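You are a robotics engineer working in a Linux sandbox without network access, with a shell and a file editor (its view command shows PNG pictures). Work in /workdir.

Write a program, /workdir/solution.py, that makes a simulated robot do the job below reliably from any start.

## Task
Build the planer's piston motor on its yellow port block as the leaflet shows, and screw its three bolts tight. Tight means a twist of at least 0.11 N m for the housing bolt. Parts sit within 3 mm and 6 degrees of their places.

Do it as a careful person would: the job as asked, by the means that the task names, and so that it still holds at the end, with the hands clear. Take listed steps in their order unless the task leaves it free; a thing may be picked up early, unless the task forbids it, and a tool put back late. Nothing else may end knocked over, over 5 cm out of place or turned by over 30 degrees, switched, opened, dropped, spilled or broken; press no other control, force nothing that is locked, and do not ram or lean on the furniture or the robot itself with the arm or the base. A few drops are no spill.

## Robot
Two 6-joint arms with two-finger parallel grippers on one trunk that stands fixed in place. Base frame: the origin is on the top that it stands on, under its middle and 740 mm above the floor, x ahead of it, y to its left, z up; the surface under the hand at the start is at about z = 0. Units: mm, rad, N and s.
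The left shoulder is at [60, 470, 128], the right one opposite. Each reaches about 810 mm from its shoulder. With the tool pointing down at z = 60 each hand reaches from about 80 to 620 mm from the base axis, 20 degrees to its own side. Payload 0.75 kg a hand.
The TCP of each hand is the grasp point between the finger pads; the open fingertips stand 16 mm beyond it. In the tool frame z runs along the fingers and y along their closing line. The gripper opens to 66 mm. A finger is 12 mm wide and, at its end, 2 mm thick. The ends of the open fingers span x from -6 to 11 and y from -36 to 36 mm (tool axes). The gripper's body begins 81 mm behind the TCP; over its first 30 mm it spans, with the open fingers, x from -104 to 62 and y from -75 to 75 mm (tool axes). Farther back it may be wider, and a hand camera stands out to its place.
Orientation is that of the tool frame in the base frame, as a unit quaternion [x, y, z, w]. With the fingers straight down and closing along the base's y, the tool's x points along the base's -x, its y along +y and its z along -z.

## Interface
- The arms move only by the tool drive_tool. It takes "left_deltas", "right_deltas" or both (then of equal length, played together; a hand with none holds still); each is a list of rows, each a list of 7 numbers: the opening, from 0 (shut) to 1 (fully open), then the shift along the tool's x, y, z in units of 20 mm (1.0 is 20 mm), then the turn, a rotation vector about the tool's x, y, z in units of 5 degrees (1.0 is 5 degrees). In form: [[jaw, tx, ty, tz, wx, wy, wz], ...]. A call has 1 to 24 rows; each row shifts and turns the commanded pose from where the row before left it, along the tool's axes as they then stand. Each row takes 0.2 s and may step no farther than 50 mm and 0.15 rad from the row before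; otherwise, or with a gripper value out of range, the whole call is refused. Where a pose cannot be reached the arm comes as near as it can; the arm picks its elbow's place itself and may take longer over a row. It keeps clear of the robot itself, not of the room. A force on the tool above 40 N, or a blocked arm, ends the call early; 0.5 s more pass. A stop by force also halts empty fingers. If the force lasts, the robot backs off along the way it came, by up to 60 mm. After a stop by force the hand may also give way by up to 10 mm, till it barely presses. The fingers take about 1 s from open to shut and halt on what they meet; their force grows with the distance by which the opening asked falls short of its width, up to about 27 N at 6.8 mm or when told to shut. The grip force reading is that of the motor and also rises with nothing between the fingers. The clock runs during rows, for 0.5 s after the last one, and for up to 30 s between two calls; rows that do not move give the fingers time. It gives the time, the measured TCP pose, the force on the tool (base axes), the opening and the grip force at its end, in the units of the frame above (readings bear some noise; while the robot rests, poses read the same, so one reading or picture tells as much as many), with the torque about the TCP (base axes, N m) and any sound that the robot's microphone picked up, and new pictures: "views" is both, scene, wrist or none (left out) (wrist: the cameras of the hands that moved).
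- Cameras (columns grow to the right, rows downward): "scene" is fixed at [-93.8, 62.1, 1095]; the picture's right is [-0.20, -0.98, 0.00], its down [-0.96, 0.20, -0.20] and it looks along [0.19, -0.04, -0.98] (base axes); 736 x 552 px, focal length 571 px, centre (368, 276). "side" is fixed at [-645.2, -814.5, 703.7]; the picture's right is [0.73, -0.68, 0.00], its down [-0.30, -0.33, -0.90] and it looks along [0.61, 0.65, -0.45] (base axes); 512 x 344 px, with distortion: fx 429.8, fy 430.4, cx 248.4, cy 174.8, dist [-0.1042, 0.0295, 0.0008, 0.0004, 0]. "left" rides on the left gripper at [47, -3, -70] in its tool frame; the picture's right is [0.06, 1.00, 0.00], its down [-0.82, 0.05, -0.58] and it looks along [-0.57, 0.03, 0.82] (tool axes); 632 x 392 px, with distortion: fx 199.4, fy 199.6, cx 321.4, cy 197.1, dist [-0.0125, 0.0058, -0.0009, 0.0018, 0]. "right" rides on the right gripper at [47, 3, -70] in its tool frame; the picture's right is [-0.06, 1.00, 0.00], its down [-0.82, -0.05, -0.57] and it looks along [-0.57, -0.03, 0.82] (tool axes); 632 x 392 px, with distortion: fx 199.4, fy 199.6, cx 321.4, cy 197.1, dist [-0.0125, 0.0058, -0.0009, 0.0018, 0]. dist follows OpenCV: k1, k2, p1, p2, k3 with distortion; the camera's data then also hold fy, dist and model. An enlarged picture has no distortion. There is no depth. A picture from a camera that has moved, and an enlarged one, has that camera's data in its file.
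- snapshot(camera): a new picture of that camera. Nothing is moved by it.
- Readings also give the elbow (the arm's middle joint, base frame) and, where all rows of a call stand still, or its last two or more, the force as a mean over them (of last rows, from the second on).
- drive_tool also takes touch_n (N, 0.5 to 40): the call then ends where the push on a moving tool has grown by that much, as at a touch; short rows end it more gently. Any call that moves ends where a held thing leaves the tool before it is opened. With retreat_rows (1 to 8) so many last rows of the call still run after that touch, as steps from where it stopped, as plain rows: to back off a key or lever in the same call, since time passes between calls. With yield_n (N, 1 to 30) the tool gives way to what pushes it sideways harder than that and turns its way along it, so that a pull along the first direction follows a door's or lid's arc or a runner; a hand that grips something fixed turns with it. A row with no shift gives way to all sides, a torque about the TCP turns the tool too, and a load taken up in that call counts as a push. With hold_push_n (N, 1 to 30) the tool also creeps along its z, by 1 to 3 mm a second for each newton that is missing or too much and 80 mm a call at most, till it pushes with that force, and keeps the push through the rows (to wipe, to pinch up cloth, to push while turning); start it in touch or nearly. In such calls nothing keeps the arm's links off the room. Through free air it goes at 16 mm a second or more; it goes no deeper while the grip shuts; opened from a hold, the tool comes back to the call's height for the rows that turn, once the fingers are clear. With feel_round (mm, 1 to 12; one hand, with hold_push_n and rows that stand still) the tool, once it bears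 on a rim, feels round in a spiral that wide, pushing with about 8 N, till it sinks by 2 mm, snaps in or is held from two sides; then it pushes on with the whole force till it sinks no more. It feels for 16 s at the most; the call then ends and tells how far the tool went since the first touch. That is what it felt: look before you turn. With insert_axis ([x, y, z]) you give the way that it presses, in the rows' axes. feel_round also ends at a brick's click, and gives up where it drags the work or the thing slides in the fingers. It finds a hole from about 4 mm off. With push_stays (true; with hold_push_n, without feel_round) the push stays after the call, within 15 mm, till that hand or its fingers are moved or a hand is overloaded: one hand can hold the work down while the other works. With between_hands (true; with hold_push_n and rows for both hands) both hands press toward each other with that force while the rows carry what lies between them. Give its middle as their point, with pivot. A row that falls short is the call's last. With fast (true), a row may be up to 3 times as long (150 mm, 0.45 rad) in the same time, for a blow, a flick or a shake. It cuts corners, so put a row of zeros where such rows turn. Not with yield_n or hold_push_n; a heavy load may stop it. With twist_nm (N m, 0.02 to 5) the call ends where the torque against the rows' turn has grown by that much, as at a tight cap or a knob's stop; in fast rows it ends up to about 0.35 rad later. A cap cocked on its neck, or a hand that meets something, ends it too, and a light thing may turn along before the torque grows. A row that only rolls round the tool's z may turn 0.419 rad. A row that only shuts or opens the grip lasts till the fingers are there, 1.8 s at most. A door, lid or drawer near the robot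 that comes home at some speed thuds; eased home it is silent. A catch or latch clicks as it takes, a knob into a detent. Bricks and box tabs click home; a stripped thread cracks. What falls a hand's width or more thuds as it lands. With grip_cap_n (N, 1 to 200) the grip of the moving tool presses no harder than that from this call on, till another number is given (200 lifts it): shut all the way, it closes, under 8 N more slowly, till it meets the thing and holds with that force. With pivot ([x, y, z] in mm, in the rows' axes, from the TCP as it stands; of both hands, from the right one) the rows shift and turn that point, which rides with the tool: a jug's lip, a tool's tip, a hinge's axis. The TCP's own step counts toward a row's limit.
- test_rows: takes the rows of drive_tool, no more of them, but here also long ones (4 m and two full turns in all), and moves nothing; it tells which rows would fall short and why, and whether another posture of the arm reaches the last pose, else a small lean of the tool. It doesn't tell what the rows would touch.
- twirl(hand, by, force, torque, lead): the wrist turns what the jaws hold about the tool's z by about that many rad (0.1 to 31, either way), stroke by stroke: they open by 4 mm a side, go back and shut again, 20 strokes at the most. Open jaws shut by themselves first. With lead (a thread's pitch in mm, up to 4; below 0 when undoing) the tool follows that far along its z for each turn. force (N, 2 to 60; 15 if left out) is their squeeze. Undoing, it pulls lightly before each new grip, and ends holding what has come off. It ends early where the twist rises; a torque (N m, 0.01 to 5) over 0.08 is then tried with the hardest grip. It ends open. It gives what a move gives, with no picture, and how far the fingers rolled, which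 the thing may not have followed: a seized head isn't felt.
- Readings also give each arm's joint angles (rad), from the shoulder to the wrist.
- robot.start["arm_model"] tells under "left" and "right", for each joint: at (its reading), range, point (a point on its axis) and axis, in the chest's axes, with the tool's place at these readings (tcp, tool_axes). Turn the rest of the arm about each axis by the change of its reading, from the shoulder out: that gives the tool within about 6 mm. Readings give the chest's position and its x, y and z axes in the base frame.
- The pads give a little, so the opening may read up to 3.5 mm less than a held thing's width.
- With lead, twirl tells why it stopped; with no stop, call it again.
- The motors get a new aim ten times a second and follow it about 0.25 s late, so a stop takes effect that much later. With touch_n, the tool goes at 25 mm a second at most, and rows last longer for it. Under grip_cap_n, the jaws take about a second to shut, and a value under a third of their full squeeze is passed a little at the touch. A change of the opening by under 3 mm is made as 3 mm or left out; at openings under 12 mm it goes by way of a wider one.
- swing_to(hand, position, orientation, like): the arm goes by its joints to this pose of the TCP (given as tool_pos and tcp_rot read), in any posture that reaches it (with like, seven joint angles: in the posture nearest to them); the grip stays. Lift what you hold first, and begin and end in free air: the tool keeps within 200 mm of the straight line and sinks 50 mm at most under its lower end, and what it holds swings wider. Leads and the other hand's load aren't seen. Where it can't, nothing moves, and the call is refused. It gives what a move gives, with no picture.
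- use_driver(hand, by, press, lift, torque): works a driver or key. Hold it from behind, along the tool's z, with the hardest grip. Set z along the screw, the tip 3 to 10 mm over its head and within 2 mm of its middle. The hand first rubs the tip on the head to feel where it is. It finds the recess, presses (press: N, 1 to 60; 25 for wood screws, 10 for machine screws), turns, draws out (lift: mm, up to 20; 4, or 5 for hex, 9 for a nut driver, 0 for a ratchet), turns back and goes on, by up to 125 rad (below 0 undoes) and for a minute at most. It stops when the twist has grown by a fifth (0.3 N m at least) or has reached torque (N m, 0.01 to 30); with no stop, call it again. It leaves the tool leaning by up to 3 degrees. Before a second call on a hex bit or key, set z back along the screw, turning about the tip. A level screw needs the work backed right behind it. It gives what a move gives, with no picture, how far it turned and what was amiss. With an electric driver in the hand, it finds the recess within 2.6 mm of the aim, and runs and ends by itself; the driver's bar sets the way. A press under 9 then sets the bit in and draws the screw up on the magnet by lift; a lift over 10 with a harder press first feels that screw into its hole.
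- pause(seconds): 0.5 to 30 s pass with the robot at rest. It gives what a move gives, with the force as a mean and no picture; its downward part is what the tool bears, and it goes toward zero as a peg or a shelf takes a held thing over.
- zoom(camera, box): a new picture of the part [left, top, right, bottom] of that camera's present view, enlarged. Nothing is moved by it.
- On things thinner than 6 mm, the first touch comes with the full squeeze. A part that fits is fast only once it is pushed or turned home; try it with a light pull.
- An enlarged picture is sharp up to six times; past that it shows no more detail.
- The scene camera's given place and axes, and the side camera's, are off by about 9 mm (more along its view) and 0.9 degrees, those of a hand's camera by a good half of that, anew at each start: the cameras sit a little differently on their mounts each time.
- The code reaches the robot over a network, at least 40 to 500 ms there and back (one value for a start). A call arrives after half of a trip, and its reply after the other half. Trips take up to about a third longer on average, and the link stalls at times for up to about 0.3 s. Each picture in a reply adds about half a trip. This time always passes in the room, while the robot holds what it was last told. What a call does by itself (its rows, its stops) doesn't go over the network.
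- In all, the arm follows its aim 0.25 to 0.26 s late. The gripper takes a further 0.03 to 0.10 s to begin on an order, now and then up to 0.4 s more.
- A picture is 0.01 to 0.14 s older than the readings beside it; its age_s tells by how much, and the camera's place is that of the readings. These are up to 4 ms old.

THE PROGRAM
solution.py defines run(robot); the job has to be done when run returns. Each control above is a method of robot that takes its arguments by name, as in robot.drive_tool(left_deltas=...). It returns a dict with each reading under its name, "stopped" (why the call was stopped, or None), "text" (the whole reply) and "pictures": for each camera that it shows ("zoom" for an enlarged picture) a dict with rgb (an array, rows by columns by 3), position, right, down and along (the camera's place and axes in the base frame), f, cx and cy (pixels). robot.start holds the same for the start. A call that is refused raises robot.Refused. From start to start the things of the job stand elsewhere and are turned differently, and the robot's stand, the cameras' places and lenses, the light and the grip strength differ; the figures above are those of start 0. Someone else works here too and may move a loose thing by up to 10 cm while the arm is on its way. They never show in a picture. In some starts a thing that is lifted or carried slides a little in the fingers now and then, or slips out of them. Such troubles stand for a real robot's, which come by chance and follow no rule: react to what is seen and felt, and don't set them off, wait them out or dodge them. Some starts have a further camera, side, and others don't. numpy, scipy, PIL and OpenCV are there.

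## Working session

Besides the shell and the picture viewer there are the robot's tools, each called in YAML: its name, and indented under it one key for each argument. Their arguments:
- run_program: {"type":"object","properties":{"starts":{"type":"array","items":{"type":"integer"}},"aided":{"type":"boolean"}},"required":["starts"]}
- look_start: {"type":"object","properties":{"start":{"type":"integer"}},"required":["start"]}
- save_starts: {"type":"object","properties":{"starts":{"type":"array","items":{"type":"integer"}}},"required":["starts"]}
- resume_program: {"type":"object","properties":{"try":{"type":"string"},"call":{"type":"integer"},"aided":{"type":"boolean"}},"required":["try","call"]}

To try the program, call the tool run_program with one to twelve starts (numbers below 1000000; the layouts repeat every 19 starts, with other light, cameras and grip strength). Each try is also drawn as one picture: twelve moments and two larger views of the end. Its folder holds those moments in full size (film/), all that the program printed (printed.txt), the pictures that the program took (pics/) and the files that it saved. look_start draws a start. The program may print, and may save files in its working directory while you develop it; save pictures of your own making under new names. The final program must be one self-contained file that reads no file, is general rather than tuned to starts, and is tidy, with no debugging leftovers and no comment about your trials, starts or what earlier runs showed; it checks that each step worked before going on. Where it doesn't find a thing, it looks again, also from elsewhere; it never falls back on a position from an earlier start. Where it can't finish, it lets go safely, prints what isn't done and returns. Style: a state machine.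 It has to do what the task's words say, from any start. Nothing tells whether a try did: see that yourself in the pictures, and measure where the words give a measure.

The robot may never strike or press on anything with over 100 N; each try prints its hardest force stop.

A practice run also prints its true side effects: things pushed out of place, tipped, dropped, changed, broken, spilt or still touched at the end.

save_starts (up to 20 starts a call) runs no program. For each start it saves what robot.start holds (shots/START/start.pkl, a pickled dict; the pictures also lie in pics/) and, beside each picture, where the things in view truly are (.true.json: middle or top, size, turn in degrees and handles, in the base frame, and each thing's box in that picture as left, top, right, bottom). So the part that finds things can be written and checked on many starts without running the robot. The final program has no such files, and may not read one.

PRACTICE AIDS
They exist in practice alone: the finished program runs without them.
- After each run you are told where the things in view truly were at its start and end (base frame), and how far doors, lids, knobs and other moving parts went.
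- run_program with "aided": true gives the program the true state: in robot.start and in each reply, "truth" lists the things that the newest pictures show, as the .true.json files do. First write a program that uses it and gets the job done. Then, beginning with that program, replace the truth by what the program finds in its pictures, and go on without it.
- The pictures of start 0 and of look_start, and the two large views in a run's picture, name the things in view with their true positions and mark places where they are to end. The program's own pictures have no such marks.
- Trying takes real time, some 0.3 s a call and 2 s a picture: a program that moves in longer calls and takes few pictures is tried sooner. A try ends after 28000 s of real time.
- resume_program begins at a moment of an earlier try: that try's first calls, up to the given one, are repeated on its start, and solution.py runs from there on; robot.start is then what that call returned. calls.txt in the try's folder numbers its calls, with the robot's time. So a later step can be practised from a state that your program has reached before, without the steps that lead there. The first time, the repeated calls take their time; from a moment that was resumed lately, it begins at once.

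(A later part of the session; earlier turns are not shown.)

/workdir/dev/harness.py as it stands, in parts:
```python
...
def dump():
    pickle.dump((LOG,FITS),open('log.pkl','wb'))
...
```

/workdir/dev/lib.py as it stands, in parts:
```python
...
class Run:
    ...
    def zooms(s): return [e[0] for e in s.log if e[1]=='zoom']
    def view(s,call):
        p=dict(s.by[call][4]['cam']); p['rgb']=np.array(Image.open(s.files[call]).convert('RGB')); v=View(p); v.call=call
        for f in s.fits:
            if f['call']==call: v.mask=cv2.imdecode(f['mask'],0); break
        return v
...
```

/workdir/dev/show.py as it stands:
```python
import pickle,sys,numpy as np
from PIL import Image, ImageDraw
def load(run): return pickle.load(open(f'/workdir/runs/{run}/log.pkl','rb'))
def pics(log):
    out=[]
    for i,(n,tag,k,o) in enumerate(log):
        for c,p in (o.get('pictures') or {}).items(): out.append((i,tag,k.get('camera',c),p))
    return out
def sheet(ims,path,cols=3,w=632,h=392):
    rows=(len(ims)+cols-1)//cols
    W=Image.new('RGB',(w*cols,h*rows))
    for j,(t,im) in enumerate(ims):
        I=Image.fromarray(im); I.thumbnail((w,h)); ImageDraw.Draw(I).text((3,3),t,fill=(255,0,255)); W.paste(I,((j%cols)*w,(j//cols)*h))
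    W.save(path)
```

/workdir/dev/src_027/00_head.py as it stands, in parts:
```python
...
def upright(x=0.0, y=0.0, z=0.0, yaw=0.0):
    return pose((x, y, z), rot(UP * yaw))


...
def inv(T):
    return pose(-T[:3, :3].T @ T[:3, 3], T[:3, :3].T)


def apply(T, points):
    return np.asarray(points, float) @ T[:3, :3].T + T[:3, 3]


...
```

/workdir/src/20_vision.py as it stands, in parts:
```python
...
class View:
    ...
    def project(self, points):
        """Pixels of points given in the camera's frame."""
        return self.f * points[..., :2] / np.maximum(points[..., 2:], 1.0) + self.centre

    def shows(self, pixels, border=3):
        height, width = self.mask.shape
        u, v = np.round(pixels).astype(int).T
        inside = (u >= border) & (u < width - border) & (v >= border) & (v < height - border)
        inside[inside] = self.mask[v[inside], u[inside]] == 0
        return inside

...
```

View /workdir/pics/c1.png

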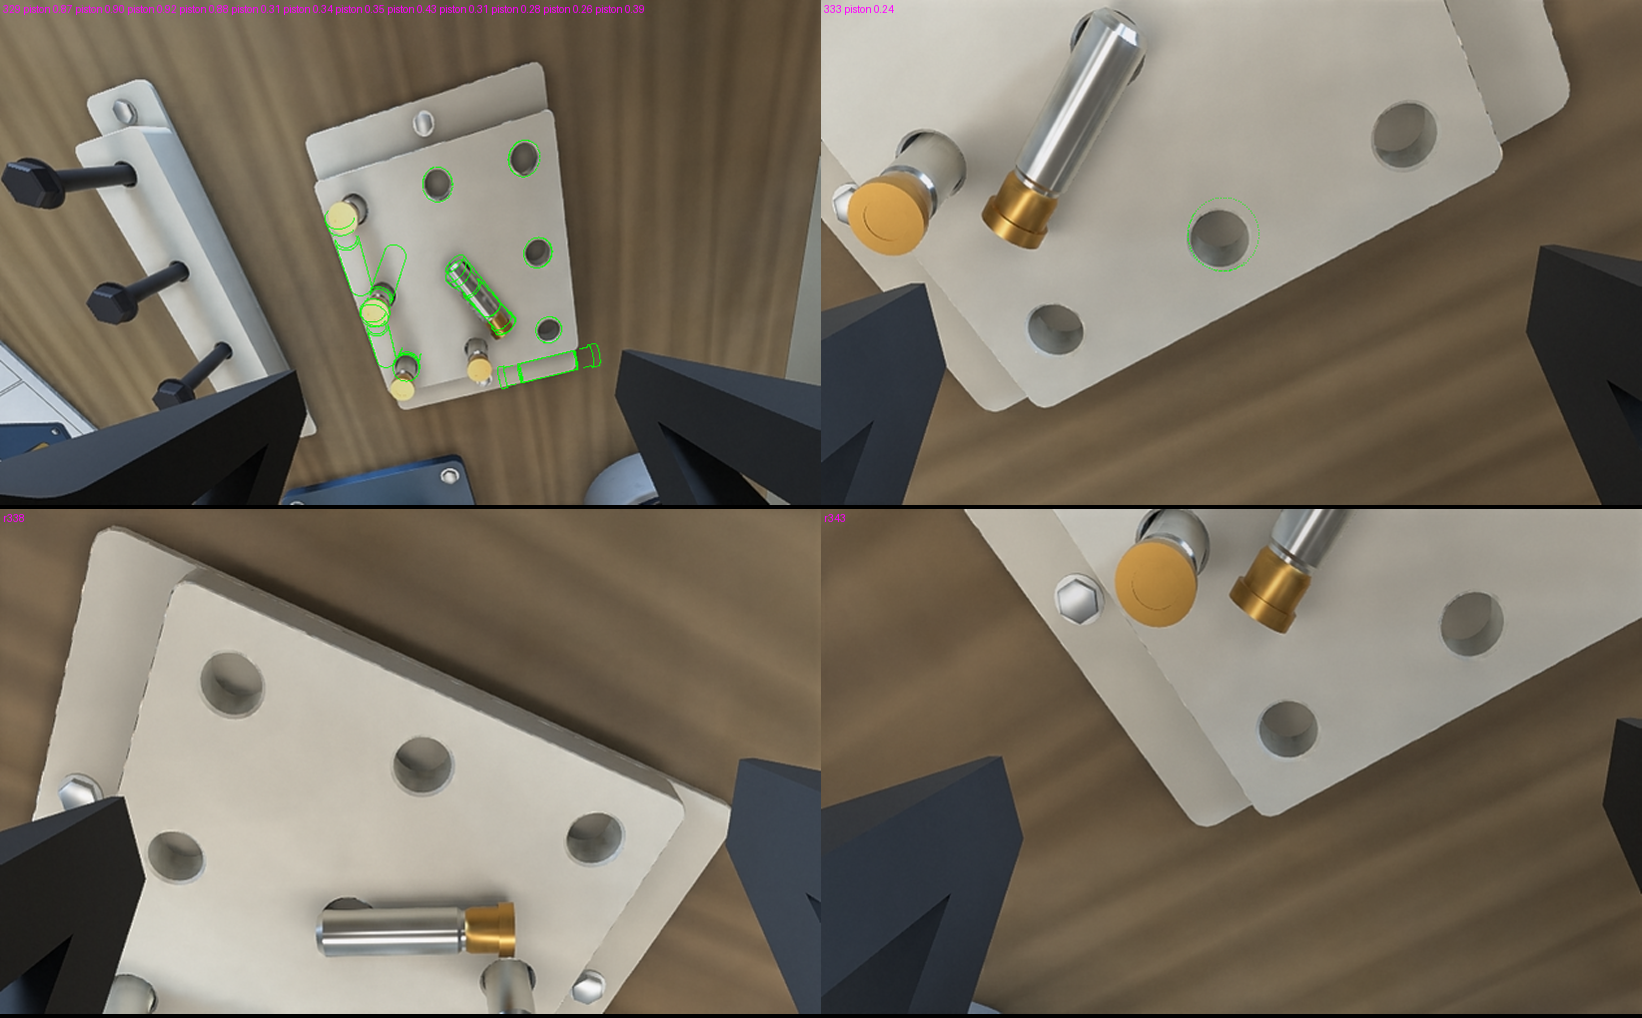

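```bash
cd /workdir/dev; cat > mkset.py <<'E'
# labelled views of fallen pistons: camera pose in the base frame from the tray/block fit of the preceding wide view
from lib import *
import re
cv2.setNumThreads(1)
FALLS={0:[(177,(179,-76,16)),(1189,(59,-112,7)),(4313,(112,-256,25)),(5701,(134,-219,25)),(8042,(226,-128,7)),(12420,(217,-114,6))],
1:[(491,(97,-77,7)),(1476,(196,-206,7)),(3290,(93,-202,24)),(4517,(112,-96,7))],3:[(314,(97,-200,24)),(1428,(242,-280,40))],
4:[(175,(231,-92,6)),(2236,(-14,-220,7)),(3416,(46,-29,6)),(6438,(207,-151,7))],5:[(522,(151,-243,24)),(2189,(67,-193,24)),(5098,(41,-348,6))],
7:[(163,(30,-356,6)),(1507,(221,-144,6)),(2632,(124,-79,7)),(5097,(157,-105,12))]}
FIX={'port block':upright(210,0),'piston tray':upright(105,-215),'bolt stand':upright(250,-235)}
out=[]
for st,falls in FALLS.items():
    r=Run('028_start%d'%st); byc={}
    for f in r.fits: byc.setdefault(f['call'],[]).append(f)
    for c0,p in falls:
        p=np.array(p,float); views=[]; cam=None
        for c in [z for z in r.zooms() if c0<z<c0+260]:
            fs=byc.get(c,[]); fx=[f for f in fs if f['shape'] in FIX and f['support']>0.4]
            if fx and r.by[c][4]['cam']['f']<210:
                f=max(fx,key=lambda f:f['shape']!='bolt stand' and f['support']-np.linalg.norm(f['T'][:3,3])/1000); F=FIX[f['shape']]
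                cams=[F@upright(yaw=y)@inv(f['T']) for y in (0,np.pi)]; g=np.array(r.by[c][4]['cam']['position'])
                cam=(min(cams,key=lambda T:np.linalg.norm(T[:3,3]-g)),c); continue
            if cam and c==cam[1]+1:
                v=r.view(c); px=v.project(apply(inv(cam[0]),[p]))
                if v.shows(px,25)[0]: views.append((c,cam[0],v.f,[f for f in fs if f['shape']=='piston'][0]['others'] if fs else []))
        print(st,c0,p,[(c,int(f)) for c,_,f,_ in views][:8])
        keep=[x for x in views if x[2]<450][:2]+[x for x in views if x[2]>=450][:3]
        for c,camT,f,_ in keep:
            v=r.view(c); pic=dict(r.by[c][4]['cam']); pic['rgb']=v.rgb
            out.append(dict(start=st,fall=c0,call=c,pic=pic,mask=v.mask,cam=camT,middle=p))
    del r
pickle.dump(out,open('fallen.pkl','wb')); print(len(out))
E
time python3 mkset.py
```

```text
0 177 [179. -76.  16.] [(183, 690), (188, 690), (192, 352), (206, 690), (211, 690), (228, 413), (243, 690), (248, 690)]
0 1189 [  59. -112.    7.] [(1195, 690), (1204, 375), (1208, 690), (1213, 690), (1237, 536), (1251, 691), (1256, 690), (1261, 690)]
0 4313 [ 112. -256.   25.] [(4319, 691), (4324, 691), (4328, 357), (4337, 690), (4352, 691), (4357, 690), (4361, 459), (4365, 690)]
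0 5701 [ 134. -219.   25.] [(5707, 690), (5712, 691), (5716, 354), (5725, 690), (5735, 690), (5740, 690), (5745, 691), (5749, 400)]
0 8042 [ 226. -128.    7.] [(8053, 690), (8057, 356), (8061, 691), (8066, 690), (8086, 690), (8090, 404), (8104, 691), (8109, 690)]
0 12420 [ 217. -114.    6.] []
1 491 [ 97. -77.   7.] [(497, 691), (502, 691), (506, 375), (510, 691), (515, 690), (520, 690), (525, 690), (539, 547)]
1 1476 [ 196. -206.    7.] [(1487, 691), (1502, 690), (1506, 357), (1539, 410), (1553, 690), (1558, 690), (1579, 690), (1584, 690)]
1 3290 [  93. -202.   24.] [(3296, 690), (3301, 690), (3305, 371), (3309, 690), (3314, 690), (3319, 691), (3324, 691), (3329, 684)]
1 4517 [112. -96.   7.] [(4523, 690), (4532, 357), (4551, 691), (4556, 691), (4561, 690), (4565, 408), (4574, 690), (4599, 547)]
3 314 [  97. -200.   24.] [(320, 690), (325, 690), (329, 366), (333, 690), (338, 690), (348, 691), (353, 690), (358, 690)]
3 1428 [ 242. -280.   40.] [(1443, 357), (1476, 388), (1532, 378), (1546, 691), (1551, 690), (1556, 690), (1561, 690)]
4 175 [231. -92.   6.] [(186, 690), (190, 351), (194, 690), (199, 690), (214, 691), (219, 690), (226, 426), (251, 690)]
4 2236 [ -14. -220.    7.] [(2242, 691), (2251, 392), (2265, 691), (2284, 517), (2288, 691)]
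4 3416 [ 46. -29.   6.] [(3431, 354), (3467, 426), (3501, 390), (3541, 346), (3598, 341), (3655, 341)]
4 6438 [ 207. -151.    7.] [(6449, 690), (6453, 349), (6472, 690), (6486, 386), (6500, 690), (6505, 690), (6547, 518), (6615, 378)]
5 522 [ 151. -243.   24.] [(528, 690), (533, 690), (537, 352), (546, 690), (551, 690), (556, 690), (570, 369), (584, 468)]
5 2189 [  67. -193.   24.] [(2195, 690), (2200, 690), (2204, 386), (2208, 690), (2213, 690), (2218, 690), (2223, 690), (2228, 690)]
5 5098 [  41. -348.    6.] [(5179, 468)]
7 163 [  30. -356.    6.] [(224, 470)]
7 1507 [ 221. -144.    6.] [(1522, 361), (1531, 690), (1536, 690), (1541, 690), (1555, 375), (1564, 690), (1569, 690), (1579, 690)]
7 2632 [124. -79.   7.] [(2638, 690), (2643, 690), (2647, 361), (2651, 690), (2656, 690), (2671, 690), (2676, 690), (2684, 690)]
7 5097 [ 157. -105.   12.] [(5103, 690), (5108, 690), (5112, 356), (5126, 690), (5131, 690), (5145, 379), (5182, 690), (5187, 690)]
98
real	0m25.338s
user	0m20.264s
sys	0m1.528s
```

```bash
cd /workdir; ls; ls src dev; wc -l src/*; cat build.sh; cat dev/harness.py; cat dev/drop.py; cat dev/p1.py
```

```text
__pycache__
build.sh
dev
pics
runs
shots
solution.py
src
start0
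dev:
012_start0.pkl
012_start3.pkl
a1.py
a2.py
a3.py
a4.py
a5.py
a6.py
a7.py
a8.py
a9.py
b1.py
b2.py
b3.py
b4.py
b5.py
b6.py
b7.py
b8.py
base0.py
c1.py
c10.py
c2.py
c3.py
c4.py
c5.py
c6.py
c7.py
c8.py
c9.py
d1.py
d2.py
d3.py
d4.py
d5.py
drop.py
e1.py
e10.py
e11.py
e12.py
e13.py
e14.py
e15.py
e2.py
e3.py
e4.py
e5.py
e6.py
e7.py
e8.py
e9.py
fallen.pkl
falls.py
harness.py
helpers.py
k1.py
kin.py
lib.py
mkset.py
n.sh
p1.py
plot.py
roll.py
scene0.npz
setup5.py
show.py
src_022
src_025
src_026
src_027
sum.py
t_drift.py
t_drift2.py
t_drift3.py
t_kin.py
t_survey.py
t_up.py
tri.pkl
xn.pkl
yaws.py

src:
00_head.py
10_shapes.py
15_parts.py
20_vision.py
25_fingers.py
30_estimate.py
40_arm.py
50_sight.py
60_hands.py
70_fitting.py
80_job.py
  111 src/00_head.py
  147 src/10_shapes.py
   60 src/15_parts.py
  224 src/20_vision.py
   33 src/25_fingers.py
   92 src/30_estimate.py
  264 src/40_arm.py
  157 src/50_sight.py
  233 src/60_hands.py
  154 src/70_fitting.py
  244 src/80_job.py
 1719 total
#!/bin/bash
# usage: build.sh final | build.sh [experiment.py ...]
cd /workdir
if [ "$1" = final ]; then cat src/*.py > solution.py; else cat src/*.py dev/harness.py "$@" > solution.py; fi
python3 -m py_compile solution.py && wc -l solution.py


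# ======================= DEV HARNESS
import pickle, time, os, sys, io, traceback
np.set_printoptions(linewidth=200, suppress=True, precision=2)
LOG=[]; FITS=[]; CALL=[0]; T0=time.time()
_note=open('notes.txt','a',buffering=1)
def note(*a): print('[%d]'%CALL[0],*a,file=_note)
TR={}
def log_truth(tr):
    for t in (tr['things'] if isinstance(tr,dict) else tr):
        k=t.get('name'); v=[t.get(a) for a in('centre','yaw','tilt')]
        key=(k,str(v))
        if key not in TR: TR[key]=1; note('     truth',k,v)
class Rec:
    def __init__(s, robot): s.r=robot; s.start=robot.start; s.Refused=robot.Refused; s.tag=''; s.last=robot.start
    def __getattr__(s,n):
        f=getattr(s.r,n)
        def g(**k):
            CALL[0]+=1
            o=f(**k)
            for c,p in (o.get('pictures') or {}).items(): p['call']=CALL[0]
            r={a:b for a,b in o.items() if a not in('pictures',)}
            if n=='zoom': r['cam']={a:b for a,b in o['pictures']['zoom'].items() if a!='rgb'}
            else:
                s.last=o
                if n in('drive_tool','swing_to') and not o.get('stopped'): r.pop('text',None)
            if o.get('stopped'): note(n,'STOPPED',o.get('stopped'))
            if o.get('truth'): log_truth(o['truth'])
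            for a in o:
                if 'sound' in a or 'heard' in a: note('SOUND',a,o[a])
            LOG.append((CALL[0],n,s.tag,k,r))
            return o
        return g
_vi=View.__init__
def _view_init(self,p): _vi(self,p); self.call=p.get('call',0)
View.__init__=_view_init
_locate=locate
def locate(view,shape,prior,doubt,others=(),**k):
    t=time.process_time(); f=_locate(view,shape,prior,doubt,others,**k); d=twist_between(prior,f.T)
    R=prior[:3,:3]
    FITS.append(dict(call=view.call,shape=shape.name,prior=prior,doubt=doubt,others=[(s.name,T) for s,T in others],T=f.T,support=f.support,merit=f.merit,mask=cv2.imencode('.png',view.mask)[1]))
    note('   fit %-16s f%4d sup %.2f mer %.2f d'%(shape.name,view.f,f.support,f.merit),d[:3]@R,np.degrees(d[3:]@R),'chi %.1f cpu %.2f'%(np.sqrt(d@np.linalg.solve(doubt,d)),time.process_time()-t))
    return f
class _P(pickle.Pickler):
    def persistent_id(s,o):
        if isinstance(o,Rec): return ('robot',0)
        if isinstance(o,Shape): return ('shape',o.name)
        if isinstance(o,type) and globals().get(o.__name__) is o: return ('class',o.__name__)
        if isinstance(o,np.ndarray) and o.ndim==3 and o.size>100000: return ('none',0)
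def checkpoint(obj,name):
    with open('state_%04d_%s.pkl'%(CALL[0],name),'wb') as f: _P(f).dump(obj)
    if name.startswith('check'): dump()
def restore(path,robot):
    class U(pickle.Unpickler):
        def persistent_load(s,i):
            if i[0]=='robot': return robot
            if i[0]=='none': return None
            if i[0]=='class': return globals()[i[1]]
            return [v for v in globals().values() if isinstance(v,Shape) and v.name==i[1]][0]
    CALL[0]=int(os.path.basename(path).split('_')[1])
    return U(open(path,'rb')).load()
def dump():
    pickle.dump((LOG,FITS),open('log.pkl','wb'))
def run(robot):
    cv2.setNumThreads(1)
    rob=Rec(robot)
    try: dev_main(rob)
    except Exception: traceback.print_exc(limit=-4,file=sys.stdout); note(traceback.format_exc())
    finally: dump(); print('calls',CALL[0],'wall %.0f cpu %.0f'%(time.time()-T0,time.process_time()))
_follow=Arm.follow
def follow(self,path,free=True):
    q0=self.joints; _follow(self,path,free); J=self.chain.forward(self.joints)[1]; e=self.joints-path[-1]
    note('  mv',self.name[0],'n',len(path),'dq',np.round(1000*(path[-1]-q0)).astype(int),'mm',np.round(J[:3]@e,1),'tcp',np.round(self.tool()[:3,3],1),'' if free else 'contact')
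Arm.follow=follow
START=int(os.getcwd().split('start')[-1].split('_')[0])
def _state(name):
    f=getattr(Job,name)
    def g(self):
        left=self.steps+self.untightened; st=left[0] if left else None
        note('STATE',name,st and st.part.shape.name,len(self.steps),'t=%.0f'%self.robot.last['time'])
        try: r=f(self)
        except Exception as e:
            note('TROUBLE',name,st and st.part.shape.name,len(self.steps),repr(e)[:200]); self.next='recover'; checkpoint(self,'trouble%d'%len(self.steps)); dump(); raise
        finally:
            if name=='check':
                e=twist_between(st.place(),st.part.pose); note('PLACED',st.part.shape.name,e[:3],e[3:]/DEG)
        if name=='fetch': note('GRASPED',st.part.shape.name,self.arm.width,self.arm.grip[:3,3],rotvec(self.arm.grip[:3,:3]@DOWN)/DEG)
        if name in('survey','measure'):
            for t in self.things: note('   at',t.shape.name,t.pose[:3,3],'%.1f'%(yaw_of(t.pose)/DEG))
        if name in('check','measure','tighten','fetch'): self.next=r.__name__; checkpoint(self,'%s%d'%(name,len(self.steps)))
        return r
    g.__name__=name; setattr(Job,name,g)
for _n in 'survey measure fetch fit check tighten recover find give_up finish'.split(): _state(_n)
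_height=Fitter.height
def _h(self,step,level):
    h=_height(self,step,level); c=sys._getframe(1).f_code.co_name
    if c in('enter','insert','sink','tighten') and (CALL[0],id(level))!=getattr(self,'_l',0): note(' h',c,'z%.0f'%level.position()[2],step.part.pose[:3,3]-level.position(),'F',self.robot.last[self.arm.name+'_force']); self._l=(CALL[0],id(level))
    return h
Fitter.height=_h
_cg=Sight.check_grip
def _cg2(self,arm,view):
    g=arm.grip; _cg(self,arm,view); d=twist_between(g,arm.grip)
    if np.abs(d[:3]).max()>1.5 or np.abs(d[3:]).max()>0.03: note('SLID',arm.load.shape.name,d[:3],d[3:]/DEG)
Sight.check_grip=_cg2
_roll=Arm.roll
def _roll2(self,a,p,**k):
    r=_roll(self,a,p,**k); note(' roll %.2f'%a,'q %.2f'%self.joints[5],'twist',self.twist,'w',self.width,'STOP' if r else ''); return r
Arm.roll=_roll2
def resume(rob,run,name):
    import glob
    job=restore(sorted(glob.glob('/workdir/runs/%s/state_*_%s.pkl'%(run,name)))[0],rob); return job
def dev_main(rob):
    job=Job(rob); job.run(job.survey)
# ---- rehearsal: open the fingers in the carry, to practise the recovery
RNG=np.random.default_rng(START*7+SALT); DONE=set(); ARMED=[None]
def wants(job,part):
    kind=PLAN[START%len(PLAN)]; n=part.shape.name.split()[-1]
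    return id(part) not in DONE and RNG.random()<kind.get(n,0)
_insert=Fitter.insert
def insert(self,step):
    if wants(self,step.part): ARMED[0]=step.part
    DONE.add(id(step.part)); _insert(self,step)
Fitter.insert=insert
_play=Arm.play
def play(self,rows,aim,**o):
    if ARMED[0] is not None and self.load is ARMED[0] and len(rows)>6:
        ARMED[0]=None; k=int(RNG.integers(1,max(2,int(0.7*(len(rows)-4)))))
        w=min(1.0,(self.held_width+8)/OPENING)
        _play(self,rows[:k]+[[w,*r[1:]] for r in rows[k:k+2]],aim); self.jaw=0.0
        _play(self,[[0.0,0,0,0,0,0,0]],aim); self.aim=self.joints; self.settle()
        note('DROPPED',self.load.shape.name,'row',k,'of',len(rows),self.tool()[:3,3]); return 'rehearsed drop'
    return _play(self,rows,aim,**o)
Arm.play=play
_give_up=Job.give_up
def give_up(self):
    note('FAILED',self.step.part.shape.name,len(self.steps))
    _give_up(self)
    if self.steps and self.step.part.shape in(PISTON,BOLT):
        st=self.steps.pop(0); self.forget(st.part); self.arm.load=None
        if st in self.untightened: self.untightened.remove(st)
        if st.part is self.pistons[-1]: self.forget(self.plates[1],*self.pistons); self.expect(self.rotor,self.plates[1].pose,0.5,0.5)
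        if self.steps: return self.fetch
    return self.finish
give_up.__name__='give_up'; Job.give_up=give_up
def dev_main(rob):
    job=Job(rob)
    if NOTIGHT: job.tighten=job.finish
    job.run(job.survey)
SALT=1; NOTIGHT=True
PLAN=[dict(piston=0.7),dict(plate=1,retainer=1,guide=1,barrel=1,piston=0.3),dict(shaft=1,plate=0.5,bolt=1),dict(piston=0.3,bolt=1,shaft=1,housing=1)]
```

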